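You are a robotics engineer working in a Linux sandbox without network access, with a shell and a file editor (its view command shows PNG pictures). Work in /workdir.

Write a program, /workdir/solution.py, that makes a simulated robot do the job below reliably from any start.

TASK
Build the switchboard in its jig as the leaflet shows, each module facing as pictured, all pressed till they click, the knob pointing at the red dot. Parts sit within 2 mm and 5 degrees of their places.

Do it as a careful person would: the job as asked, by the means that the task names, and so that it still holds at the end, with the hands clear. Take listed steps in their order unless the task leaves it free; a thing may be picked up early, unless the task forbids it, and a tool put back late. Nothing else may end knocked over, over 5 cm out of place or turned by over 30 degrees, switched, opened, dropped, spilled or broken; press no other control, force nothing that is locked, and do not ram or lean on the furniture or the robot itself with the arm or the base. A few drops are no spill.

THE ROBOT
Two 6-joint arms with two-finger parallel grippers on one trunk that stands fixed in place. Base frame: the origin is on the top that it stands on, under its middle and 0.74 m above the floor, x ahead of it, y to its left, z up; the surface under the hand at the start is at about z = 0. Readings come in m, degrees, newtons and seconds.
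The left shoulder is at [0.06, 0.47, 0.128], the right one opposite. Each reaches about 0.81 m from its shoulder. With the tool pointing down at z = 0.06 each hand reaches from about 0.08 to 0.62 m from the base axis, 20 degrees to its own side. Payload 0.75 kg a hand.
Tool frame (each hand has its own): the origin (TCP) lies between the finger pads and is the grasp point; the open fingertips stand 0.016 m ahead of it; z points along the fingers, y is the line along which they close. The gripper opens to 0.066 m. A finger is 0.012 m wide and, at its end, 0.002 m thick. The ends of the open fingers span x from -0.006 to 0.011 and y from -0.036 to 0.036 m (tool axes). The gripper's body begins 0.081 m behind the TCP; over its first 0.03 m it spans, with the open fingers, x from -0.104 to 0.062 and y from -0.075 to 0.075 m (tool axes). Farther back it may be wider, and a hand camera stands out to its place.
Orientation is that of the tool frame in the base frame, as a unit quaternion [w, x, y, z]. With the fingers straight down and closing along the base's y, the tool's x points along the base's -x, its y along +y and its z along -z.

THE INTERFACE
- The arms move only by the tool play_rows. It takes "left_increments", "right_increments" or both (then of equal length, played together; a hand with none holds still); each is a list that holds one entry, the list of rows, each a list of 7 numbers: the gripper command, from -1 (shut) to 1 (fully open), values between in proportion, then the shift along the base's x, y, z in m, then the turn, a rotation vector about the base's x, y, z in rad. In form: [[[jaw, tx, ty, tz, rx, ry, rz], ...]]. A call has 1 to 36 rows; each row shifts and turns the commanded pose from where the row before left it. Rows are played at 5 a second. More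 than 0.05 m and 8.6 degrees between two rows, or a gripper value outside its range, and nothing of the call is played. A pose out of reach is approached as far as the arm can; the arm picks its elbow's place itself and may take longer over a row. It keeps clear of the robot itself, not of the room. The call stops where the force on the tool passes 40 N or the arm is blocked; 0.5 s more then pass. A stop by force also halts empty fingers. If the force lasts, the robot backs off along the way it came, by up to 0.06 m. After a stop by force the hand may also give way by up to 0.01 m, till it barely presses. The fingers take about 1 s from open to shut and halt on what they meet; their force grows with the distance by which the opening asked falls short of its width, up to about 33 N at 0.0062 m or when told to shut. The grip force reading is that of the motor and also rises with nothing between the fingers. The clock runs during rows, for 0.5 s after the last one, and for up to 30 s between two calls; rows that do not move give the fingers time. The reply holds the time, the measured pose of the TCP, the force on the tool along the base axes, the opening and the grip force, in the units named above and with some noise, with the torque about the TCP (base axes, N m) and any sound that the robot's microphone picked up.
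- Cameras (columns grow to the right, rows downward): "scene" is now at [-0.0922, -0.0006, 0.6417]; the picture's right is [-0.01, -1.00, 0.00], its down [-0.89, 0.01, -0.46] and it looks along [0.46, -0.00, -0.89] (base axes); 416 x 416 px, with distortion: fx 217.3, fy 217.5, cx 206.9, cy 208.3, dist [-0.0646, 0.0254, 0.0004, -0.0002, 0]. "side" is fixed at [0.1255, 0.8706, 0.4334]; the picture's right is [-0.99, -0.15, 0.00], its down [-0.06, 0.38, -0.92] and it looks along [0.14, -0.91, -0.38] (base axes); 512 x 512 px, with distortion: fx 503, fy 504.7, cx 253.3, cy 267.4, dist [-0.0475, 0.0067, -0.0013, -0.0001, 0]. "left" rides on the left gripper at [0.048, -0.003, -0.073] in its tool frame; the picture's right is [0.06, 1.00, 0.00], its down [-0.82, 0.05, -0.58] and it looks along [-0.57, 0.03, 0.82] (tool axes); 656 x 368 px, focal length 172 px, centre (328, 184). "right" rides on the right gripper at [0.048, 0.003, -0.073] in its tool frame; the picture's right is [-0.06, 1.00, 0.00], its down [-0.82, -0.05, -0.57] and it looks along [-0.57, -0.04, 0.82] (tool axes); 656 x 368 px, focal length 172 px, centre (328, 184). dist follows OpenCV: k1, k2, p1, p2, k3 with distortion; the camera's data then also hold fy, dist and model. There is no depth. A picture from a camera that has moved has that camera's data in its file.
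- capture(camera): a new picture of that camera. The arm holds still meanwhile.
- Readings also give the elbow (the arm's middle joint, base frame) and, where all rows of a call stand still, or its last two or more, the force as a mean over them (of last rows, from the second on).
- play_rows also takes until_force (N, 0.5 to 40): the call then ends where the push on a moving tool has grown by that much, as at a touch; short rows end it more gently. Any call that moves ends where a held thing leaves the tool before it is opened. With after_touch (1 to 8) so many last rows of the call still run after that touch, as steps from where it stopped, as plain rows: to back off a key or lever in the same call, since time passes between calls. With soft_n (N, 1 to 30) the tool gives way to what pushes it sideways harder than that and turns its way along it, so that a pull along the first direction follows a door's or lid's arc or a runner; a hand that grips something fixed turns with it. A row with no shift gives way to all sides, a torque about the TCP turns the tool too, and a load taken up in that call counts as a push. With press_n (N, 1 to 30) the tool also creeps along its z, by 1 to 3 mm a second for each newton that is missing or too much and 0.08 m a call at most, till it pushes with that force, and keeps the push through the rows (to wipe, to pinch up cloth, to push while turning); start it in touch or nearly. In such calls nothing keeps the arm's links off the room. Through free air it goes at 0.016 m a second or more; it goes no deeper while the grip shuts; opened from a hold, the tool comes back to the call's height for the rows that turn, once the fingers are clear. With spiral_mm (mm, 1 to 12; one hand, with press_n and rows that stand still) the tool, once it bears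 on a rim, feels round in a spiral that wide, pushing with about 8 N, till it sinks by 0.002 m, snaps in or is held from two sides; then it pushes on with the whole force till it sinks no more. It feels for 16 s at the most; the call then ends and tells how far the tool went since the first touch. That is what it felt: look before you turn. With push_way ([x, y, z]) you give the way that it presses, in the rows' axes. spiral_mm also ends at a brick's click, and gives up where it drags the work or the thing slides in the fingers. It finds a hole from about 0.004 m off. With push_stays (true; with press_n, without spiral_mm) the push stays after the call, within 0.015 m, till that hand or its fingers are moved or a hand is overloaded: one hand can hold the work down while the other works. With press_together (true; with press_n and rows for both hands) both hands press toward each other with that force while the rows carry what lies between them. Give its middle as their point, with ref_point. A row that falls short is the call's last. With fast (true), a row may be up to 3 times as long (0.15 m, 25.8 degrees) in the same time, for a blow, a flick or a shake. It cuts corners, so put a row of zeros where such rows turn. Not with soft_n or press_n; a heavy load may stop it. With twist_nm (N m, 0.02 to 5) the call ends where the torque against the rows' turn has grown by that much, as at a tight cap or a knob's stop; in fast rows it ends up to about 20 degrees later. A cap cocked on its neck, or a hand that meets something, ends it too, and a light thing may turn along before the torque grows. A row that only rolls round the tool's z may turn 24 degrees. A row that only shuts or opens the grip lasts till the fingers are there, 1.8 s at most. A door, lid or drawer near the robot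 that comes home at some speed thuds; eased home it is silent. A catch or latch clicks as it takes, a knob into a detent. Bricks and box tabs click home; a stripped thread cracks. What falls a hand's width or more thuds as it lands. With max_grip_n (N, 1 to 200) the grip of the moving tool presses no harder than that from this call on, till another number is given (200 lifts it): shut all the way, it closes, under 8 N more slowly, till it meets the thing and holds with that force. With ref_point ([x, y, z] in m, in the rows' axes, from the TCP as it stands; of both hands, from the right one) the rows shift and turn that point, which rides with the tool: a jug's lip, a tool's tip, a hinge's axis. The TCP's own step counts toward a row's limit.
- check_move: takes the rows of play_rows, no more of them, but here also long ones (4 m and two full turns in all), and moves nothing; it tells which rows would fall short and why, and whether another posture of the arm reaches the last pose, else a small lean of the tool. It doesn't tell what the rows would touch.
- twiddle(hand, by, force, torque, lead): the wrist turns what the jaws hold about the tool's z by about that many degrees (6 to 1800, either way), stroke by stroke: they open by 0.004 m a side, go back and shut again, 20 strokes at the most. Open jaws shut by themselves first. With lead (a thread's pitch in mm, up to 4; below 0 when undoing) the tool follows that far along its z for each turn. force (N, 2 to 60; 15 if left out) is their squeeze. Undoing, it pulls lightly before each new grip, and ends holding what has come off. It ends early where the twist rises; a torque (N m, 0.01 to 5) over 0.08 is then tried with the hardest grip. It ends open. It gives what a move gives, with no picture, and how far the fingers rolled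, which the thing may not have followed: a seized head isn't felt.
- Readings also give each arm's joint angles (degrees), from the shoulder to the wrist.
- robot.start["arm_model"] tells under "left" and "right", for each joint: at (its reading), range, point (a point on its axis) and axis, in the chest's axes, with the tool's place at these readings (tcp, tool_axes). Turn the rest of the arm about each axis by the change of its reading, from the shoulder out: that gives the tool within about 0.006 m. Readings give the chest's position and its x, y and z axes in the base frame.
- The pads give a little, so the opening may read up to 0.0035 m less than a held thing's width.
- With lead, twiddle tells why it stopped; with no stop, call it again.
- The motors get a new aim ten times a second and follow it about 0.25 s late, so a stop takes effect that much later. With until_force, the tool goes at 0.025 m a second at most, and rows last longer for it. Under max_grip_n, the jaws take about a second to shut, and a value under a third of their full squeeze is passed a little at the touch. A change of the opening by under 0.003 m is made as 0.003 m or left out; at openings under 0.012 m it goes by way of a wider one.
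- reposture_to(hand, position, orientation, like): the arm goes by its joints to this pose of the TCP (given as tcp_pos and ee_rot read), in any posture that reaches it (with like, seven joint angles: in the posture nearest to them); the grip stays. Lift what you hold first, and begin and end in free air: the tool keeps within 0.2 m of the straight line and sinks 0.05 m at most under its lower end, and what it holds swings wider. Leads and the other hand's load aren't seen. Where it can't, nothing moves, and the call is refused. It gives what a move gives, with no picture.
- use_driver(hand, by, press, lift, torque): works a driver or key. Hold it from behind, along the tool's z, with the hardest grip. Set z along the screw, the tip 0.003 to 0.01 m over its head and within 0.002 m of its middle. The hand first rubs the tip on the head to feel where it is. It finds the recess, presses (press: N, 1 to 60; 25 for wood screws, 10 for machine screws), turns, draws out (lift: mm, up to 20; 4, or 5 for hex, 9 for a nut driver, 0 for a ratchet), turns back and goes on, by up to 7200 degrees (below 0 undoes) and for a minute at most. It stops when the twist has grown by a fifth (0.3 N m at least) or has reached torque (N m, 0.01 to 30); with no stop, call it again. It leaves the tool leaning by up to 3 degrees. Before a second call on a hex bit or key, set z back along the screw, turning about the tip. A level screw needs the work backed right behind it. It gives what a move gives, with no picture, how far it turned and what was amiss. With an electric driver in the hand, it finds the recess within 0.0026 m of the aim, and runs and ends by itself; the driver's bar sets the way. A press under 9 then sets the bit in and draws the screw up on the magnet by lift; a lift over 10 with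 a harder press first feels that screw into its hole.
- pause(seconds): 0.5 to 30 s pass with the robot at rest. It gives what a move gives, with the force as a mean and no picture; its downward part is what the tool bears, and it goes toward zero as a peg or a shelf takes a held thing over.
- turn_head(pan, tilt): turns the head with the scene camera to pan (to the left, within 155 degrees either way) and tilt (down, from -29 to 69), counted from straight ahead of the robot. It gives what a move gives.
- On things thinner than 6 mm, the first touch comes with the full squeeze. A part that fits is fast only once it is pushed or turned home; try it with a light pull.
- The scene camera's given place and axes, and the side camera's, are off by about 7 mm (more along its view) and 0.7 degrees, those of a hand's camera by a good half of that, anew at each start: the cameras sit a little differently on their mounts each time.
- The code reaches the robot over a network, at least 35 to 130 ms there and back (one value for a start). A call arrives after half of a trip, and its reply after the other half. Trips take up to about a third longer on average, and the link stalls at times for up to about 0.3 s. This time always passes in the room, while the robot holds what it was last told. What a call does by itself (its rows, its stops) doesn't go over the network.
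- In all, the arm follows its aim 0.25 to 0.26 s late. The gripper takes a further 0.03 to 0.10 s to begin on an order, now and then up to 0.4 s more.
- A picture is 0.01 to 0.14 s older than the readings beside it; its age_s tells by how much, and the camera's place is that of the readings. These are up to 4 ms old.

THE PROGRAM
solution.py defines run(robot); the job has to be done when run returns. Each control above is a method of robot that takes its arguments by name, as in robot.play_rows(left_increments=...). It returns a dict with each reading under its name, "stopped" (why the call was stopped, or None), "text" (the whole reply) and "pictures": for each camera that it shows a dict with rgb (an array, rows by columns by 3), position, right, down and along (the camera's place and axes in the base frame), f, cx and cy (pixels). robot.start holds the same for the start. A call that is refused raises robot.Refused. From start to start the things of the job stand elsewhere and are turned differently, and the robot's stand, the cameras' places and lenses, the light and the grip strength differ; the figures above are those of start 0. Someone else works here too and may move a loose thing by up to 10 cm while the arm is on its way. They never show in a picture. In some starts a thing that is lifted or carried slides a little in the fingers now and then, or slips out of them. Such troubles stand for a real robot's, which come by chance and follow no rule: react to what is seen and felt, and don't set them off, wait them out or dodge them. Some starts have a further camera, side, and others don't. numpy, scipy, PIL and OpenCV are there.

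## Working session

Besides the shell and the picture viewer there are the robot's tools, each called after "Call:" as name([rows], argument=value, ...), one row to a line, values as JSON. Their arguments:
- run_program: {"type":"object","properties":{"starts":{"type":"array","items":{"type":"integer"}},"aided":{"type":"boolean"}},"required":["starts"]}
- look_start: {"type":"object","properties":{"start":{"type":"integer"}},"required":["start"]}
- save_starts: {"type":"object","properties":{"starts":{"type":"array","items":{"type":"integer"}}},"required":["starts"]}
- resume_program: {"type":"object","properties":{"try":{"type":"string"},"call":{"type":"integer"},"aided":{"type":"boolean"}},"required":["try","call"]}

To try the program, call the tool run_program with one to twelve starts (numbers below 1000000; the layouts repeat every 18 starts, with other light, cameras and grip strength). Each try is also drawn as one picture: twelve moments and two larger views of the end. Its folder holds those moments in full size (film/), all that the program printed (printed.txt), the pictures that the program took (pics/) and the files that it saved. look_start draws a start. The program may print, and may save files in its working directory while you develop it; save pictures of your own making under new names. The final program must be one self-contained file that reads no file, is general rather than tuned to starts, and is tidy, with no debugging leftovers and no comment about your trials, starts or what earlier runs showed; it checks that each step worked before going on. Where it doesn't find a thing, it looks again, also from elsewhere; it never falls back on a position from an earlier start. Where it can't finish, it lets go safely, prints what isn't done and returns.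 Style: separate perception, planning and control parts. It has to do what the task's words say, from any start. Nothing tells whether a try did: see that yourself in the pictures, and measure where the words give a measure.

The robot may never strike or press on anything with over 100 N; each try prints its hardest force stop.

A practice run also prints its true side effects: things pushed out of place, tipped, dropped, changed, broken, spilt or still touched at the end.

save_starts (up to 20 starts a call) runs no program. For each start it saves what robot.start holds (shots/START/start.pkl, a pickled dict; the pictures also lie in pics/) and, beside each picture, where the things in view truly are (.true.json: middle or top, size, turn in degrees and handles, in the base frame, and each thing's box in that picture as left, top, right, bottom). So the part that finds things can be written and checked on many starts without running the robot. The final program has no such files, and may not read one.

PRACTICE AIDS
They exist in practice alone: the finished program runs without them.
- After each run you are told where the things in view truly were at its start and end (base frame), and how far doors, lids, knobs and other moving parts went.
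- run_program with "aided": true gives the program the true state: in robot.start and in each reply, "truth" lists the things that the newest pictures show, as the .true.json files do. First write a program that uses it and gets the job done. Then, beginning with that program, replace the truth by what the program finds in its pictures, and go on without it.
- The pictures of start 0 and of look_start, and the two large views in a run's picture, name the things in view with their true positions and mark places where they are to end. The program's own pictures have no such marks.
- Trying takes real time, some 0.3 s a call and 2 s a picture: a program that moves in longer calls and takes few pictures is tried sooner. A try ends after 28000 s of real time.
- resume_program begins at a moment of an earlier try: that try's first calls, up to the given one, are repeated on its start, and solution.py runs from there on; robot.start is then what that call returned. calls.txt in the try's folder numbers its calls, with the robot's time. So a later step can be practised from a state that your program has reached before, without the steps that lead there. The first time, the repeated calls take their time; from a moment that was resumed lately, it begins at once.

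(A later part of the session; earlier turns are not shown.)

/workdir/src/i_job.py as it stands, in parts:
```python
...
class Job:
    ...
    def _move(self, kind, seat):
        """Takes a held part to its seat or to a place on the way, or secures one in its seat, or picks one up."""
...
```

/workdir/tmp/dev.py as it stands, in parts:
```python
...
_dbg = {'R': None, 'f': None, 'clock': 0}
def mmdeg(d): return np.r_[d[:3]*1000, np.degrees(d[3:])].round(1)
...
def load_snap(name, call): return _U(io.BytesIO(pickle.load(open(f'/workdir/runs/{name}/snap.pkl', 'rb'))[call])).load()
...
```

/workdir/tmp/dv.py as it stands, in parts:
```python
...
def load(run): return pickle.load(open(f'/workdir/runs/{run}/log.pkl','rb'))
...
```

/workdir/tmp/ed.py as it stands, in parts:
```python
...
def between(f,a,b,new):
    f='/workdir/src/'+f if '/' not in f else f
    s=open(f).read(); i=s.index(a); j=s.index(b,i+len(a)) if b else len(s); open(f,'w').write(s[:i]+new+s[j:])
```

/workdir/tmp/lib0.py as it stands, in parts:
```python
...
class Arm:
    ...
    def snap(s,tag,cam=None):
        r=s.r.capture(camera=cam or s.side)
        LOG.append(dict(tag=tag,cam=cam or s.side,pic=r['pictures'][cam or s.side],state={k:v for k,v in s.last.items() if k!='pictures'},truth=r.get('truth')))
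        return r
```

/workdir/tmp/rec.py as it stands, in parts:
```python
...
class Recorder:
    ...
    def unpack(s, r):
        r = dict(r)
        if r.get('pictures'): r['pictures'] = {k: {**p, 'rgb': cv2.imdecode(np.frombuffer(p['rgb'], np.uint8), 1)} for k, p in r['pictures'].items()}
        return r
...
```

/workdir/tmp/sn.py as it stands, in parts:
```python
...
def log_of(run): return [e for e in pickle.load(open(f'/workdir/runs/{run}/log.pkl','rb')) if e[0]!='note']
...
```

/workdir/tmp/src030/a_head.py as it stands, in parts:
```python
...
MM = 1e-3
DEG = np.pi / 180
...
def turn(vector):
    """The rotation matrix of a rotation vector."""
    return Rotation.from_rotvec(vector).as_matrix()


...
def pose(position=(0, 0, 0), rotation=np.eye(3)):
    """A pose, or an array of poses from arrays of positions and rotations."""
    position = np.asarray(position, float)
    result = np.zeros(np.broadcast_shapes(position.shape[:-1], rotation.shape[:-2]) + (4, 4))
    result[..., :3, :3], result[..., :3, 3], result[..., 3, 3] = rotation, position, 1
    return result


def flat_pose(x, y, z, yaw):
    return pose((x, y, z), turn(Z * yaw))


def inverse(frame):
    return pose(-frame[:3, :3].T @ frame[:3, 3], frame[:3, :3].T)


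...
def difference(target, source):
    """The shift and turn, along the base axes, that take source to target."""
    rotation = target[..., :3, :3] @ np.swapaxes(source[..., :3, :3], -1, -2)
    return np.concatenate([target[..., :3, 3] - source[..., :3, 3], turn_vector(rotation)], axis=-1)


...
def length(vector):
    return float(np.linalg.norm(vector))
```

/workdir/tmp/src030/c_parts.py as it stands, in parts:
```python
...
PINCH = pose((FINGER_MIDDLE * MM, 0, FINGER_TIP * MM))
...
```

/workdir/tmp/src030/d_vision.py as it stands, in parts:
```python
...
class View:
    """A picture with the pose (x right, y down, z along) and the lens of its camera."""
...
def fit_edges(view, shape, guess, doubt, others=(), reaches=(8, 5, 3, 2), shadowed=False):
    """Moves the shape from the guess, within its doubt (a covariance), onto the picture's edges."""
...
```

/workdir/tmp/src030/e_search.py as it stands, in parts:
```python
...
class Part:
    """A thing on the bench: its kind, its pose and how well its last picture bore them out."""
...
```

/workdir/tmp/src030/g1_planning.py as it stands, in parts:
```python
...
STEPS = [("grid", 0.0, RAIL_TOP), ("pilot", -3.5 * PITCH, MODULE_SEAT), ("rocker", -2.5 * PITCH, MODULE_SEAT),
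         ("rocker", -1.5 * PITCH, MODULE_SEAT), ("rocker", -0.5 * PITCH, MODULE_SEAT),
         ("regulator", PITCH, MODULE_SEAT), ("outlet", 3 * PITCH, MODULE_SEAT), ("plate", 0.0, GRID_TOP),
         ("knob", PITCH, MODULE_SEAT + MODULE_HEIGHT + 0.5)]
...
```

View /workdir/tmp/a.png

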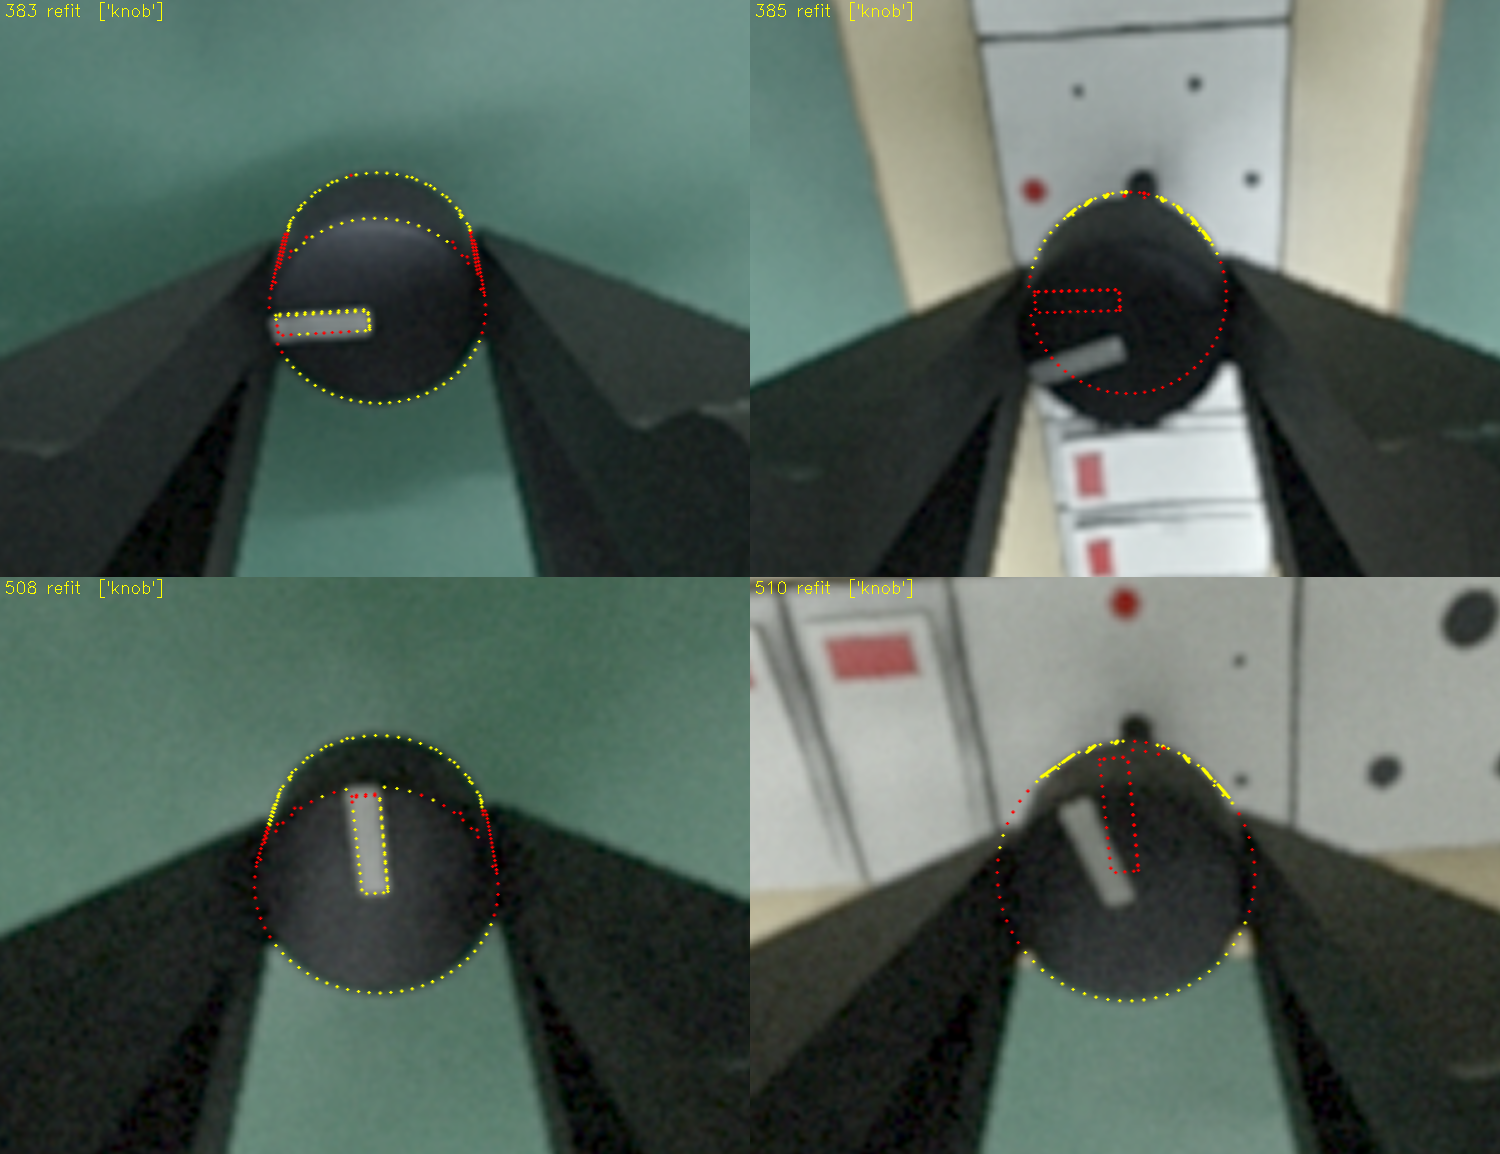

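```bash
cd /workdir && cat > tmp/hd.py <<'E'
# hd.py SRC RUN... : replays the knob moves of a run and dumps the arguments of refit_held
import sys,glob,os
os.chdir('/workdir'); DBG='/dev/null'
src=sys.argv[1]
for _f in sorted(glob.glob(f'/workdir/{src}/*.py'))+['/workdir/tmp/rec.py','/workdir/tmp/dev.py']: exec(compile(open(_f).read(),_f,'exec'),globals())
def dbg(*a): pass
def _shot(*a): pass
class End(Exception): pass
class Fake:
    class Refused(Exception): pass
    def __init__(s,start): s.start=start
    def __getattr__(s,n):
        def f(**k): raise End()
        return f
old=refit_held
for run in sys.argv[2:]:
    L=[e for e in pickle.load(open(f'runs/{run}/log.pkl','rb')) if e[0]!='note']
    S=sorted(pickle.load(open(f'runs/{run}/snap.pkl','rb'))); out=[]
    def refit_held(view,part,tool,others=()):
        r=old(view,part,tool,others)
        out.append(dict(call=len(_dbg['R'].log)-1,view=view,part=copy(part),tool=tool,others=others,res=r and copy(r))); return r
    for c,nxt in zip(S,S[1:]+[len(L)]):
        R=_dbg['R']=Recorder(Fake({})); R.log=L[:c+1]; R.old=L[c+1:nxt+1]
        job=load_snap(run,c)
        kind,x,z=STEPS[len(job.bench.fitted)]
        if kind!='knob': continue
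        try: job._move(kind,job.bench.jig.frame@pose((x*MM,0,z*MM)))
        except (Mishap,End): pass
        except AssertionError as e: print('differs',run,c,e)
    for o in out:
        v=o.pop('view'); o['frame'],o['hidden']=v.frame,np.packbits(v.hidden)
    pickle.dump(out,open(f'runs/{run}/held.pkl','wb')); print(run,len(out),end='; ',flush=True)
E
(python3 tmp/hd.py tmp/src027 $(ls runs | grep ^027) &  python3 tmp/hd.py tmp/src030 $(ls runs | grep ^030); wait) 2>&1 | tail -5
cd tmp; cat > e1.py <<'E'
from ed import *
between('e_track.py','def refit_held(','def find_jig_closely','''def refit_held(view, part, tool, others=()):
    """The part as a view shows it in the fingers, where it can slide and swing, and twist if round; or None.

    Its distance is hard to see there, so that is kept unless the part has plainly slipped.
    """
    pinch = tool @ PINCH
    rotation, lever = pinch[:3, :3], np.cross(part.frame[:3, 3] - pinch[:3, 3], np.eye(3))
    effect = np.block([[rotation, lever @ rotation], [np.zeros((3, 3)), rotation]])
    twists, good_agreement = ((0, -15, 15, -30, 30), 0.87) if part.kind == "knob" else ((0,), 0.75)
    twisting = np.r_[0, 0, 0, part.frame[:3, 2]] * max(twists) / 6 * DEG
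    snug, loose = (effect @ np.diag(np.square(np.r_[shifts * MM, turns * DEG])) @ effect.T + np.outer(twisting, twisting)
                   for shifts, turns in np.array([[(0.8, 0.5, 0.1), (0.7, 1.2, 0.7)], [(3, 1.5, 3), (2, 4.5, 2)]]))
    best = fit_edges(view, part.shape, part.frame, snug, others, (3, 2, 2), shadowed=True)
    if best.agreement < good_agreement or length(difference(best.frame, part.frame)[:3]) > 1.5 * MM:
        in_pinch, handicap = inverse(pinch) @ part.frame, 1.15
        slips = product((0, -2.5, 2.5, -6, 6), (0, -4, 4, 8, 12), (0, -8, 8, -18, 18), twists)
        for x, z, swing, twist in sorted(slips, key=lambda slip: length(np.multiply(slip, (1, 1, 1, 0.15))))[:125]:
            guess = pinch @ pose((x * MM, 0, z * MM), turn(Y * swing * DEG)) @ in_pinch @ flat_pose(0, 0, 0, twist * DEG)
            fit = fit_edges(view, part.shape, guess, loose, others, (5, 3, 2), shadowed=True)
            if fit.evidence > max(best.evidence, 0) * handicap:
                best, handicap = fit, 1.04
            if best.agreement > max(good_agreement, 0.85):
                break
    return Part(part.kind, best.frame, best.agreement) if best.agreement > 0.52 else None


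''')
E
python3 e1.py; cat > h5.py <<'E'
from sn import *
D=[]
for run in sorted(glob.glob('runs/0[23]*/held.pkl')):
    run=run.split('/')[1]; L=log_of(run)
    H=pickle.load(open(f'runs/{run}/held.pkl','rb'))
    for h in H if H and 'tool' in H[0] and 'res' in H[0] and 'others' in H[0] and run>'027' else []:
        pic=list(Recorder.unpack(None,L[h['call']][2])['pictures'].values())[0]; v=View(pic,h['frame'])
        v.hidden=np.unpackbits(h['hidden'])[:v.hidden.size].reshape(v.hidden.shape)
        t=time.time(); r=refit_held(v,h['part'],h['tool'],h['others']); t=time.time()-t
        p=h['tool']@PINCH; s=lambda a: mmdeg(difference(inverse(p)@a.frame,inverse(p)@h['part'].frame))
        d=s(r)-s(h['res']); D.append(d)
        if np.abs(d[:3]).max()>.4 or np.abs(d[3:]).max()>1.5 or t>.5: print(run,h['call'],f"{h['res'].score:.2f}",s(h['res']),'->',f'{r.score:.2f}',s(r),f'{t:.1f}s')
print(len(D),np.median(np.abs(D),axis=0))
E
python3 h5.py
```

```text
027_start19 0; 027_start20 4; 030_start100 6; 027_start21 4; 030_start101 6; 027_start23 4; 030_start102 6; 027_start24 6; 030_start103 4; 030_start104 5; 030_start105 6; 030_start106 4; 027_start25 4; 030_start107 5; 027_start26 6; 027_start27 4; 027_start32 5; 030_start108 4; 027_start33 4; 030_start109 4; 030_start110 4; 030_start111 4; 027_start34 20; 027_start36 6; 027_start25 645 0.82 [ 0.  -0.  -0.   0.1  0.  -0.1] -> 0.86 [  0.8   0.1  -3.9   0.6 -12.8  -1.5] 3.3s
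027_start33 393 0.96 [ 0.1 -0.   0.  -0.3  0.5 -0.2] -> 0.94 [ 0.1  0.   0.  -0.4  0.1 -1.8] 0.0s
027_start33 396 0.98 [ 0.1  0.  -0.  -0.1  0.2 -0.2] -> 0.98 [ 0.   0.  -0.  -0.2 -0.4 -1.8] 0.0s
027_start33 405 0.78 [ 0.1  0.  -0.   0.   0.4 -0.1] -> 0.79 [  0.6   0.1  -4.2   4.4 -18.6 -19.9] 3.1s
027_start36 508 0.91 [ 0.2 -0.4 -0.  -0.6  0.7 -0.5] -> 0.93 [ 0.2 -0.3 -0.  -0.2  0.7 -2.2] 0.0s
027_start36 510 0.73 [  0.4   0.1  -3.4   1.7 -17.9  -1. ] -> 0.95 [ -0.    0.2  -0.5  -0.4  -3.4 -19.1] 0.1s
027_start36 530 0.94 [ 0.2 -0.4 -0.  -0.4  1.5  0.4] -> 0.94 [ 0.2 -0.4 -0.  -0.   0.7  3.6] 0.0s
030_start101 358 0.97 [ 0.3 -0.1 -0.   0.2 -0.2 -0.3] -> 0.96 [ 0.2 -0.1  0.  -0.5 -1.4 -3.1] 0.0s
030_start101 363 0.96 [ 0.   0.  -0.  -0.2  0.4  0.3] -> 0.96 [ 0.   0.  -0.   0.4  0.6  2.5] 0.0s
030_start102 327 0.98 [ 0.2  0.  -0.  -0.   1.1  0.4] -> 0.99 [ 0.2 -0.  -0.1  0.8  1.7  2.9] 0.0s
030_start102 330 0.95 [ 0.   0.  -0.  -0.   0.5  0.4] -> 0.96 [ 0.  -0.  -0.   0.7  0.8  2.5] 0.0s
030_start102 339 0.95 [0.  0.  0.  0.  0.2 0.4] -> 0.94 [ 0.  -0.1 -0.   0.7  0.5  2.4] 0.0s
030_start102 343 0.97 [-0.  -0.   0.  -0.   0.   0.3] -> 0.97 [-0.1 -0.1 -0.   0.7  0.3  2.3] 0.0s
030_start102 352 0.97 [ 0.1 -0.  -0.   0.1  0.2  0.3] -> 0.94 [ 0.  -0.1 -0.   0.6  0.4  1.9] 0.0s
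030_start103 373 0.96 [ 0.4 -0.2 -0.   0.3  0.8 -0.6] -> 0.98 [ 0.3 -0.2  0.  -0.  -0.4 -3.7] 0.0s
030_start103 375 0.94 [ 0.1  0.1  0.1  0.1 -0.8 -0.4] -> 0.93 [ 0.   0.1  0.1 -0.2 -1.5 -2.6] 0.0s
030_start103 378 0.94 [-0.  -0.2  0.   0.4 -0.4 -0.4] -> 0.93 [-0.  -0.2  0.   0.1 -0.9 -2.2] 0.0s
030_start103 387 0.96 [ 0.   0.1  0.   0.2 -0.2 -0.3] -> 0.96 [-0.   0.   0.  -0.  -0.7 -2.2] 0.0s
030_start105 383 0.94 [-0.1 -0.  -0.   0.2  0.7 -0.1] -> 0.96 [-0.1 -0.  -0.   0.2  0.4 -1.7] 0.0s
030_start105 385 0.69 [ -4.1  -0.5  10.1   0.9 -18.    2. ] -> 0.91 [ -0.3  -0.2   0.5   1.2  -1.4 -20.7] 0.1s
030_start105 411 0.92 [-0.   0.1  0.  -0.7 -0.2 -0.4] -> 0.93 [-0.1  0.2  0.  -0.3 -1.  -3.2] 0.0s
030_start105 414 0.95 [ 0.   0.1  0.  -0.4 -0.2 -0.4] -> 0.96 [-0.   0.1  0.  -0.1 -0.9 -2.5] 0.0s
030_start105 423 0.92 [ 0.1 -0.   0.  -0.1  0.3 -0.4] -> 0.91 [ 0.1  0.  -0.   0.2 -0.2 -2.2] 0.0s
030_start107 490 0.98 [ 0.1 -0.1  0.   0.9  0.2 -0.5] -> 0.95 [ 0.1 -0.   0.   0.5 -0.3 -2.5] 0.0s
125 [0.  0.  0.  0.1 0.1 0.3]
```

```bash
cd /workdir && ls && wc -l src/* && cat src/e_track.py
```

```text
b.sh
build.py
d3
d5
d5_0
d5_4
d5_9
pics
runs
shots
solution.py
src
start0
tmp
x.sh
    87 src/a_head.py
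   145 src/b_shape.py
   112 src/c_parts.py
   216 src/d_vision.py
   237 src/e_search.py
    70 src/e_track.py
   113 src/f_chain.py
   463 src/g1_planning.py
   100 src/g2_bench.py
   165 src/h_arm.py
   485 src/i_job.py
  2193 total
def settled(frame):
    """The pose with its tilt taken out, if it is close to a resting pose."""
    up = frame[:3, :3] @ RESTS[rest_of(frame)][2]
    return pose(frame[:3, 3], turn(np.cross(up, Z)) @ frame[:3, :3]) if up[2] > np.cos(8 * DEG) else frame


def refit(view, part, doubt, reach, others=()):
    """The part as a view shows it within reach of where it was, its marks read anew; or None."""
    sight = unit(part.middle - view.eye)
    across = unit(np.cross(sight, view.frame[:3, 0]))
    best = Part(part.kind, part.frame, 0.6)
    for radius in np.arange(0, reach + 1e-6, 7 * MM):
        for angle in np.linspace(0, 2 * np.pi, 1 + int(radius / (1.2 * MM)), endpoint=False):
            guess = shifted(part.frame, radius * turn(sight * angle) @ across)
            for reaches in [(10, 7, 4, 3, 2)] if radius else [(4, 3, 2), (10, 7, 4, 3, 2)]:
                fit = fit_edges(view, part.shape, guess, doubt, others, reaches)
                if fit.agreement > 0.45:
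                    best = max(best, judged(view, part.kind, fit, others), key=lambda each: each.score)
        if best.score > 0.95:
            break
    if best.frame is part.frame:
        return None
    fit = fit_edges(view, best.shape, best.frame, doubt, others, (3, 2))
    if shows_face(view, best):
        marked = read_marks(view, best, others, loyalty=12)
        marked_fit = fit_edges(view, marked.shape, marked.frame, doubt, others, (3, 2))
        if marked_fit.agreement > fit.agreement - 0.03:
            best, fit = marked, marked_fit
    return Part(best.kind, fit.frame, fit.agreement) if fit.agreement > 0.52 else None


def refit_held(view, part, tool, others=()):
    """The part as a view shows it in the fingers, where it can slide and swing, and twist if round; or None.

    Its distance is hard to see there, so that is kept unless the part has plainly slipped.
    """
    pinch = tool @ PINCH
    rotation, lever = pinch[:3, :3], np.cross(part.frame[:3, 3] - pinch[:3, 3], np.eye(3))
    effect = np.block([[rotation, lever @ rotation], [np.zeros((3, 3)), rotation]])
    twists, good_agreement = ((0, -15, 15, -30, 30), 0.87) if part.kind == "knob" else ((0,), 0.75)
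    twisting = np.r_[0, 0, 0, part.frame[:3, 2]] * max(twists) / 6 * DEG
    snug, loose = (effect @ np.diag(np.square(np.r_[shifts * MM, turns * DEG])) @ effect.T + np.outer(twisting, twisting)
                   for shifts, turns in np.array([[(0.8, 0.5, 0.1), (0.7, 1.2, 0.7)], [(3, 1.5, 3), (2, 4.5, 2)]]))
    best = fit_edges(view, part.shape, part.frame, snug, others, (3, 2, 2), shadowed=True)
    if best.agreement < good_agreement or length(difference(best.frame, part.frame)[:3]) > 1.5 * MM:
        in_pinch, handicap = inverse(pinch) @ part.frame, 1.15
        slips = product((0, -2.5, 2.5, -6, 6), (0, -4, 4, 8, 12), (0, -8, 8, -18, 18), twists)
        for x, z, swing, twist in sorted(slips, key=lambda slip: length(np.multiply(slip, (1, 1, 1, 0.15))))[:125]:
            guess = pinch @ pose((x * MM, 0, z * MM), turn(Y * swing * DEG)) @ in_pinch @ flat_pose(0, 0, 0, twist * DEG)
            fit = fit_edges(view, part.shape, guess, loose, others, (5, 3, 2), shadowed=True)
            if fit.evidence > max(best.evidence, 0) * handicap:
                best, handicap = fit, 1.04
            if best.agreement > max(good_agreement, 0.85):
                break
    return Part(part.kind, best.frame, best.agreement) if best.agreement > 0.52 else None


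def find_jig_closely(view, guess, rough):
    """The best fit of the jig in a hand camera's view, from guesses round a pose."""
    doubt = spread(20 * MM, 5 * DEG) if rough else spread(8 * MM, 3 * DEG)
    best = Fit(guess)
    for radius in (0, 15 * MM, 30 * MM):
        for yaw in (0, 6 * DEG, -6 * DEG):
            for angle in np.arange(0, 360, 60 if radius else 360) * DEG:
                step = np.array([radius * np.cos(angle), radius * np.sin(angle), 0, 0, 0, yaw])
                fit = fit_edges(view, SHAPES["jig"], moved(guess, step), doubt, reaches=(12, 8, 5, 3, 2))
                best = max(best, fit, key=lambda each: each.agreement)
                if best.agreement > 0.88:
                    return best
    return best
```

```bash
cd /workdir && cat tmp/h5.py && cat b.sh build.py && cat tmp/ed.py
```

```text
from sn import *
D=[]
for run in sorted(glob.glob('runs/0[23]*/held.pkl')):
    run=run.split('/')[1]; L=log_of(run)
    H=pickle.load(open(f'runs/{run}/held.pkl','rb'))
    for h in H if H and 'tool' in H[0] and 'res' in H[0] and 'others' in H[0] and run>'027' else []:
        pic=list(Recorder.unpack(None,L[h['call']][2])['pictures'].values())[0]; v=View(pic,h['frame'])
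        v.hidden=np.unpackbits(h['hidden'])[:v.hidden.size].reshape(v.hidden.shape)
        t=time.time(); r=refit_held(v,h['part'],h['tool'],h['others']); t=time.time()-t
        p=h['tool']@PINCH; s=lambda a: mmdeg(difference(inverse(p)@a.frame,inverse(p)@h['part'].frame))
        d=s(r)-s(h['res']); D.append(d)
        if np.abs(d[:3]).max()>.4 or np.abs(d[3:]).max()>1.5 or t>.5: print(run,h['call'],f"{h['res'].score:.2f}",s(h['res']),'->',f'{r.score:.2f}',s(r),f'{t:.1f}s')
print(len(D),np.median(np.abs(D),axis=0))
#!/bin/bash
# b.sh [run call [experiment.py]] : development build; with arguments, for resume_program from a snapshot
cd /workdir
if [ -n "$1" ]; then echo "REPLAY=('$1',$2)" > tmp/replay.py; else echo "REPLAY=None" > tmp/replay.py; fi
python3 build.py tmp/rec.py tmp/replay.py tmp/dev.py $3 && python3 -c "import ast;ast.parse(open('solution.py').read())"
import sys,glob
# build.py [extra files...]  -> solution.py
names=sorted(glob.glob('/workdir/src/*.py'))+sys.argv[1:]
open('/workdir/solution.py','w').write('\n\n'.join(open(n).read() for n in names))
def sub(f,a,b,n=1):
    f='/workdir/src/'+f if '/' not in f else f
    s=open(f).read(); assert s.count(a)>=1,(f,a); assert n==0 or s.count(a)==1,('many',f,a); open(f,'w').write(s.replace(a,b))
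def between(f,a,b,new):
    f='/workdir/src/'+f if '/' not in f else f
    s=open(f).read(); i=s.index(a); j=s.index(b,i+len(a)) if b else len(s); open(f,'w').write(s[:i]+new+s[j:])
```

```bash
cd /workdir && cat src/a_head.py src/b_shape.py src/c_parts.py
```

```text
"""Builds the switchboard in its jig with two soft arms and their hand cameras."""
from contextlib import suppress
from copy import copy
from functools import cache, cached_property
from itertools import product

import cv2
import numpy as np
from scipy.spatial.transform import Rotation

MM = 1e-3
DEG = np.pi / 180
X, Y, Z = np.eye(3)


# ======================================================================================
# Geometry: poses are 4 x 4 matrices, lengths metres, angles radians
# ======================================================================================

def turn(vector):
    """The rotation matrix of a rotation vector."""
    return Rotation.from_rotvec(vector).as_matrix()


def turn_vector(matrix):
    """The rotation vector of a rotation matrix."""
    return Rotation.from_matrix(matrix).as_rotvec()


def pose(position=(0, 0, 0), rotation=np.eye(3)):
    """A pose, or an array of poses from arrays of positions and rotations."""
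    position = np.asarray(position, float)
    result = np.zeros(np.broadcast_shapes(position.shape[:-1], rotation.shape[:-2]) + (4, 4))
    result[..., :3, :3], result[..., :3, 3], result[..., 3, 3] = rotation, position, 1
    return result


def flat_pose(x, y, z, yaw):
    return pose((x, y, z), turn(Z * yaw))


def inverse(frame):
    return pose(-frame[:3, :3].T @ frame[:3, 3], frame[:3, :3].T)


def carry(frame, points):
    return np.asarray(points) @ frame[:3, :3].T + frame[:3, 3]


def difference(target, source):
    """The shift and turn, along the base axes, that take source to target."""
    rotation = target[..., :3, :3] @ np.swapaxes(source[..., :3, :3], -1, -2)
    return np.concatenate([target[..., :3, 3] - source[..., :3, 3], turn_vector(rotation)], axis=-1)


def moved(frame, step):
    """The frame after a shift and a turn about its own origin, both along the base axes."""
    return pose(frame[..., :3, 3] + step[..., :3], turn(step[..., 3:]) @ frame[..., :3, :3])


def shifted(frame, shift):
    return pose(frame[..., :3, 3] + shift, frame[..., :3, :3])


def straight_path(start, end, stride, swing=6 * DEG):
    """Poses from just after start to end, at most a stride and a swing apart."""
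    step = difference(end, start)
    count = int(np.ceil(max(length(step[:3]) / stride, length(step[3:]) / swing, 1)))
    return moved(start, np.outer(np.arange(1, count + 1) / count, step))


def yaw_of(frame):
    """The heading of a thing, taken from its y axis, which is level in every resting pose."""
    return np.arctan2(-frame[0, 1], frame[1, 1])


def wrap(angle, period=2 * np.pi):
    return (angle + period / 2) % period - period / 2


def unit(vectors):
    vectors = np.asarray(vectors, float)
    return vectors / np.maximum(np.linalg.norm(vectors, axis=-1, keepdims=True), 1e-12)


def length(vector):
    return float(np.linalg.norm(vector))
# ======================================================================================
# Shapes: things are sets of painted convex prisms
# ======================================================================================

# A paint's colour; its tint (see View.tints) facing up and in shade; how far these tints stray.
PAINTS = {
    "table": ((58, 100, 80), (0.04, 0.01, -0.05), (0.04, 0.01, -0.05), (0.14, 0.06, 0.30)),
    "white": ((185, 190, 186), (0.40, 0.13, 1.00), (0.35, 0.10, 0.50), (0.10, 0.06, 0.30)),
    "dark": ((40, 42, 48), (0.34, 0.18, -0.50), (0.22, 0.08, -1.20), (0.13, 0.08, 0.30)),
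    "red": ((135, 35, 35), (1.60, 0.10, -0.10), (1.50, 0.03, -0.70), (0.35, 0.15, 0.45)),
    "grey": ((108, 116, 126), (0.36, 0.20, 0.30), (0.10, 0.11, -0.80), (0.08, 0.05, 0.30)),
    "cream": ((200, 192, 150), (0.48, -0.06, 0.70), (0.32, -0.20, -0.40), (0.08, 0.06, 0.25)),
    "wood": ((140, 108, 62), (0.64, -0.24, 0.15), (0.73, -0.55, -0.50), (0.10, 0.14, 0.30)),
    "blue": ((42, 68, 120), (0.18, 0.47, 0.05), (0.30, 0.35, -0.80), (0.14, 0.10, 0.30)),
    "finger": ((12, 13, 13), (0.30, 0.10, -1.30), (0.30, 0.10, -1.30), (0.20, 0.10, 0.40)),
}
PAINT_INDEX = {name: index for index, name in enumerate(PAINTS)}
PAINT_COLOURS, LIT_TINTS, SHADED_TINTS, TINT_SPREADS = (np.array(column) for column in zip(*PAINTS.values()))
TABLE, WHITE, RED = (PAINT_INDEX[name] for name in ("table", "white", "red"))
TABLE_HUE, MOST_COLOUR_CAST = np.array([-0.48, -0.17]), np.array([0.16, 0.08, 0.6])


class Prism:
    """A convex solid between two outlines (anticlockwise, in mm) at heights zs, with round edges."""

    def __init__(self, lower, upper, zs, paint, fillet=0.0, frame=np.eye(4)):
        count = len(lower)
        rings = [np.c_[outline, np.full(count, z)] for outline, z in zip((lower, upper), zs)]
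        self.corners = carry(frame, np.vstack(rings) * MM)
        self.paint = PAINT_INDEX[paint]
        self.fillet = fillet * MM
        sides = [(i, (i + 1) % count) for i in range(count)]
        self.faces = [[i, j, j + count, i + count] for i, j in sides]
        self.faces += [list(range(count))[::-1], list(range(count, 2 * count))]
        first = self.corners[[face[:3] for face in self.faces]]
        self.normals = unit(np.cross(first[:, 1] - first[:, 0], first[:, 2] - first[:, 1]))
        self.offsets = np.sum(self.normals * first[:, 0], axis=1)
        self.edges = []
        for i, j in sides:
            self.edges += [(i, j, i, count), (i + count, j + count, i, count + 1), (j, j + count, i, j)]

    def placed(self, frame):
        other = copy(self)
        other.corners, other.normals = carry(frame, self.corners), self.normals @ frame[:3, :3].T
        other.offsets = self.offsets + other.normals @ frame[:3, 3]
        return other

    def distance(self, points):
        """About how far outside an array of points lies; negative inside."""
        beyond = points @ self.normals.T - self.offsets
        return np.linalg.norm(np.maximum(beyond, 0), axis=-1) + np.minimum(beyond.max(axis=-1), 0)

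    def hides(self, eye, points, margin):
        """Which points the prism, grown by a margin, covers as seen from the eye."""
        slope = (points - eye) @ self.normals.T
        reach = (self.offsets + margin - self.normals @ eye) / np.where(slope == 0, 1e-12, slope)
        return np.where(slope < 0, reach, 0).max(axis=-1) < np.where(slope < 0, np.inf, reach).min(axis=-1)


def rectangle(xs, ys):
    (x0, x1), (y0, y1) = sorted(xs), sorted(ys)
    return [(x0, y0), (x1, y0), (x1, y1), (x0, y1)]


def box(xs, ys, zs, paint, fillet=0.0, frame=np.eye(4)):
    return Prism(rectangle(xs, ys), rectangle(xs, ys), zs, paint, fillet, frame)


def disc(centre, diameter, zs, paint, sides=10, fillet=0.0):
    angles = np.arange(sides) * 2 * np.pi / sides
    radius = diameter / 2 / np.cos(np.pi / sides)
    outline = np.c_[np.cos(angles), np.sin(angles)] * radius + centre
    return Prism(outline, outline, zs, paint, fillet)


def span(size):
    return -size / 2, size / 2


def beam(start, end, width):
    """A square bar of a width in mm between two points."""
    along = unit(np.subtract(end, start))
    across = unit(np.cross(along, X if abs(along[0]) < 0.9 else Y))
    frame = pose(start, np.c_[across, np.cross(along, across), along])
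    return box(span(width), span(width), (0, length(np.subtract(end, start)) / MM), "dark", frame=frame)


class Shape:
    """Prisms joined into one rigid thing, with points sampled along all their edges."""

    def __init__(self, prisms, spacing=2.0):
        self.prisms = prisms
        self.normals = np.vstack([prism.normals for prism in prisms])
        self.offsets = np.concatenate([prism.offsets for prism in prisms])
        self.first_face = np.cumsum([0] + [len(prism.normals) for prism in prisms])[:-1]
        self.face_paint = np.concatenate([np.full(len(p.normals), p.paint) for p in prisms])
        self.corners = np.vstack([prism.corners for prism in prisms])
        self.centre, self.half = (self.corners.min(0) + self.corners.max(0)) / 2, np.ptp(self.corners, axis=0) / 2
        self.radius = np.linalg.norm(self.corners - self.centre, axis=1).max()
        self.hull = box(*np.c_[self.corners.min(0), self.corners.max(0)] / MM, "dark")
        samples = []
        for prism in prisms:
            for i, j, left, right in prism.edges:
                edge = prism.corners[j] - prism.corners[i]
                if length(edge) < 0.4 * MM:
                    continue
                count = max(1, round(length(edge) / (spacing * MM)))
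                for share in (np.arange(count) + 0.5) / count:
                    samples.append(np.r_[prism.corners[i] + share * edge, unit(edge),
                                         prism.normals[left], prism.normals[right], prism.fillet])
        self.points, self.tangents, self.left, self.right, self.fillets = np.split(
            np.array(samples), [3, 6, 9, 12], axis=1)

    def keep_edges(self, wanted):
        self.points, self.tangents, self.left, self.right, self.fillets = (
            column[wanted] for column in (self.points, self.tangents, self.left, self.right, self.fillets))

    def cast(self, origin, rays):
        """For unit rays from one origin: the distance to the shape (inf: a miss), the face hit."""
        distance, face = np.full(len(rays), np.inf), np.zeros(len(rays), int)
        towards = self.centre - origin
        near = np.flatnonzero(towards @ towards - (rays @ towards) ** 2 < self.radius ** 2)
        if len(near) == 0:
            return distance, face
        slope = rays[near] @ self.normals.T
        slope[np.abs(slope) < 1e-12] = 1e-12
        reach = (self.offsets - self.normals @ origin) / slope
        entering = np.where(slope < 0, reach, -np.inf)
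        enter = np.maximum.reduceat(entering, self.first_face, axis=1)
        leave = np.minimum.reduceat(np.where(slope > 0, reach, np.inf), self.first_face, axis=1)
        distance[near] = np.where((enter < leave) & (enter > 0), enter, np.inf).min(axis=1)
        face[near] = np.argmax(entering == distance[near, None], axis=1)
        return distance, face

    def edge_points(self, eye):
        """Where the edge samples appear from the eye, allowing for the rounding; which face it."""
        sight = eye - self.points
        left_seen = np.sum(self.left * sight, axis=1) > 0
        right_seen = np.sum(self.right * sight, axis=1) > 0
        outward = unit(self.left + self.right)
        grazing = unit(np.cross(self.tangents, sight))
        grazing *= np.sign(np.sum(grazing * outward, axis=1, keepdims=True))
        bulge = np.where((left_seen & right_seen)[:, None], outward, grazing)
        inset = outward / np.sum(outward * self.left, axis=1, keepdims=True)
        return self.points + self.fillets * (bulge - inset), left_seen | right_seen
# ======================================================================================
# The parts, in mm, each standing on z = 0 and facing +y as in the leaflet
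# ======================================================================================

PITCH, SLOT_DEPTH, DIVIDER = 23.0, 42.1, 2.8
GRID_SIZE, PLATE_SIZE, PLATE_WINDOW = (208.0, 73.5, 10.0), (218.0, 86.0, 9.0), (185.0, 46.7)
JIG_SIZE, RAIL_TOP, STOP_TOP = (269.0, 115.2, 10.5), 30.0, 36.8
MODULE_HEIGHT, MODULE_LENGTH, NARROW, WIDE = 30.0, 45.0, 22.2, 45.2
BODY_HEIGHT, BODY_LENGTH, CAP_OVERHANG = 18.0, 41.0, 1.3
KNOB_WIDTH, KNOB_HEIGHT, SHAFT_TOP = 25.0, 13.5, 38.0
LEAFLET_SIZE, LEAFLET_LEAN = (420.0, 300.0), pose(rotation=turn(X * -28 * DEG))
FINGER_TIP, FINGER_MIDDLE, FOOT_SHADOW = 16.0, 3.4, 0.6
FULL_OPENING = 66 * MM
PINCH = pose((FINGER_MIDDLE * MM, 0, FINGER_TIP * MM))


def frame_prisms(size, window, paint):
    zs = (FOOT_SHADOW, size[2])
    return ([box(span(size[0]), (s * window[1] / 2, s * size[1] / 2), zs, paint) for s in (1, -1)]
            + [box((s * window[0] / 2, s * size[0] / 2), span(window[1]), zs, paint) for s in (1, -1)])


def grid_prisms():
    dividers = [box(np.add(span(DIVIDER), k * PITCH), span(SLOT_DEPTH), (FOOT_SHADOW, GRID_SIZE[2]), "grey")
                for k in (-3, -2, -1, 0, 2)]
    return frame_prisms(GRID_SIZE, (8 * PITCH - DIVIDER, SLOT_DEPTH), "grey") + dividers


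def jig_prisms():
    prisms = [box(span(JIG_SIZE[0]), span(JIG_SIZE[1]), (2.5, JIG_SIZE[2]), "wood", 1.2)]
    for s in (1, -1):
        prisms.append(box(span(230), (s * 23.5, s * 48.0), (JIG_SIZE[2], RAIL_TOP + 0.7), "wood", 1.2))
        for t in (1, -1):
            prisms.append(box((t * 104.6, t * 115.7), (s * 24, s * 47.7), (RAIL_TOP + 0.7, STOP_TOP), "blue", 2))
            prisms.append(box((t * 85.1, t * 104.6), (s * 37.3, s * 47.7), (RAIL_TOP + 0.7, STOP_TOP), "blue", 2))
    return prisms


def module_prisms(width):
    return [box(span(width), span(MODULE_LENGTH), (BODY_HEIGHT, MODULE_HEIGHT), "white", 0.6),
            box(span(width - 2 * CAP_OVERHANG), span(BODY_LENGTH), (0, BODY_HEIGHT), "dark", 0.7)]


def printed_dot(centre, diameter, paint):
    return disc(centre, diameter, (MODULE_HEIGHT, MODULE_HEIGHT + 0.1), paint)


def make_shapes():
    paddle = pose((0, 0, 32.4 * MM), turn(X * 5.4 * DEG))
    scale = [printed_dot((17.5 * np.sin(k * np.pi / 3), 17.5 * np.cos(k * np.pi / 3)), 1.4 + 0.45 * k, "dark")
             for k in range(1, 5)]
    return {
        "jig": Shape(jig_prisms(), 3.0),
        "grid": Shape(grid_prisms(), 3.0),
        "plate": Shape(frame_prisms(PLATE_SIZE, PLATE_WINDOW, "cream"), 3.0),
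        "pilot": Shape(module_prisms(NARROW) + [box(span(13.4), span(29.6), (30, 32.2), "red", 0.5)], 1.5),
        "rocker": Shape(module_prisms(NARROW) + [
            box(span(17.1), span(38.2), (-4, 0), "white", 0.3, paddle),
            box(span(11.9), (11.2, 17.1), (0, 0.1), "red", 0, paddle)], 1.5),
        "regulator": Shape(module_prisms(WIDE) + scale + [
            disc((0, 0), 5.6, (MODULE_HEIGHT, SHAFT_TOP), "dark", 12),
            printed_dot((0, 17.5), 4.5, "red")], 1.5),
        "outlet": Shape(module_prisms(WIDE) + [
            printed_dot((0, 12), 8, "dark"),
            printed_dot((9.6, -9.2), 5.6, "dark"), printed_dot((-9.6, -9.2), 5.6, "dark")], 1.5),
        "knob": Shape([disc((0, 0), KNOB_WIDTH, (0, KNOB_HEIGHT), "dark", 32, 0.8),
                       box(span(2.6), (1.0, 11.6), (KNOB_HEIGHT, KNOB_HEIGHT + 0.4), "white")], 1.0),
    }


def finger_prisms(opening):
    """The wedges of both fingers in the tool frame."""
    half = opening / 2 / MM
    return [Prism(rectangle((-16.6, 16.0), (s * (half + 4.2), s * (half + 21.2))),
                  rectangle((-1.5, 8.3), (s * half, s * (half + 1.7))), (-25, FINGER_TIP), "finger")
            for s in (1, -1)]


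def knuckle_prisms(opening):
    """The thick roots of the fingers, which fill much of a hand camera's picture."""
    half = opening / 2 / MM
    return [Prism(rectangle((-30, 25), (s * (half + 6), s * (half + 70))),
                  rectangle((-16.6, 19), (s * (half + 3), s * (half + 70))), (-66, -22), "finger")
            for s in (1, -1)]


SHAPES = make_shapes()
NARROW_KINDS, WIDE_KINDS = ("rocker", "pilot"), ("outlet", "regulator")
MODULE_KINDS = NARROW_KINDS + WIDE_KINDS
RESTS = {"upright": np.eye(3), "left side": turn(Y * 85 * DEG), "right side": turn(Y * -85 * DEG),
         "near end": turn(X * 85 * DEG), "far end": turn(X * -85 * DEG), "face down": turn(Y * np.pi)}


def resting(kind, rest, places, yaws):
    """The poses of a part that rests with its middle over the given places (x, y, z of its support)."""
    shape, rotation = SHAPES[kind], RESTS[rest]
    lift = np.r_[-(rotation @ shape.centre)[:2], -(shape.corners @ rotation[2]).min()]
    return pose(places, turn(np.multiply.outer(yaws, Z))) @ pose(lift, rotation)


def rest_of(frame):
    """The name of the resting pose that is nearest to a pose."""
    return max(RESTS, key=lambda rest: RESTS[rest][2] @ frame[2, :3])


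def lookalikes(kind):
    """The kinds, each with a turn about z, that share their outline with a kind."""
    if kind in WIDE_KINDS:
        return [(other, quarter * np.pi / 2) for other in WIDE_KINDS for quarter in range(4)]
    if kind in NARROW_KINDS:
        return [("pilot", 0), ("rocker", 0), ("rocker", np.pi)]
    return [(kind, 0), (kind, np.pi)] if kind == "grid" else [(kind, 0)]
```

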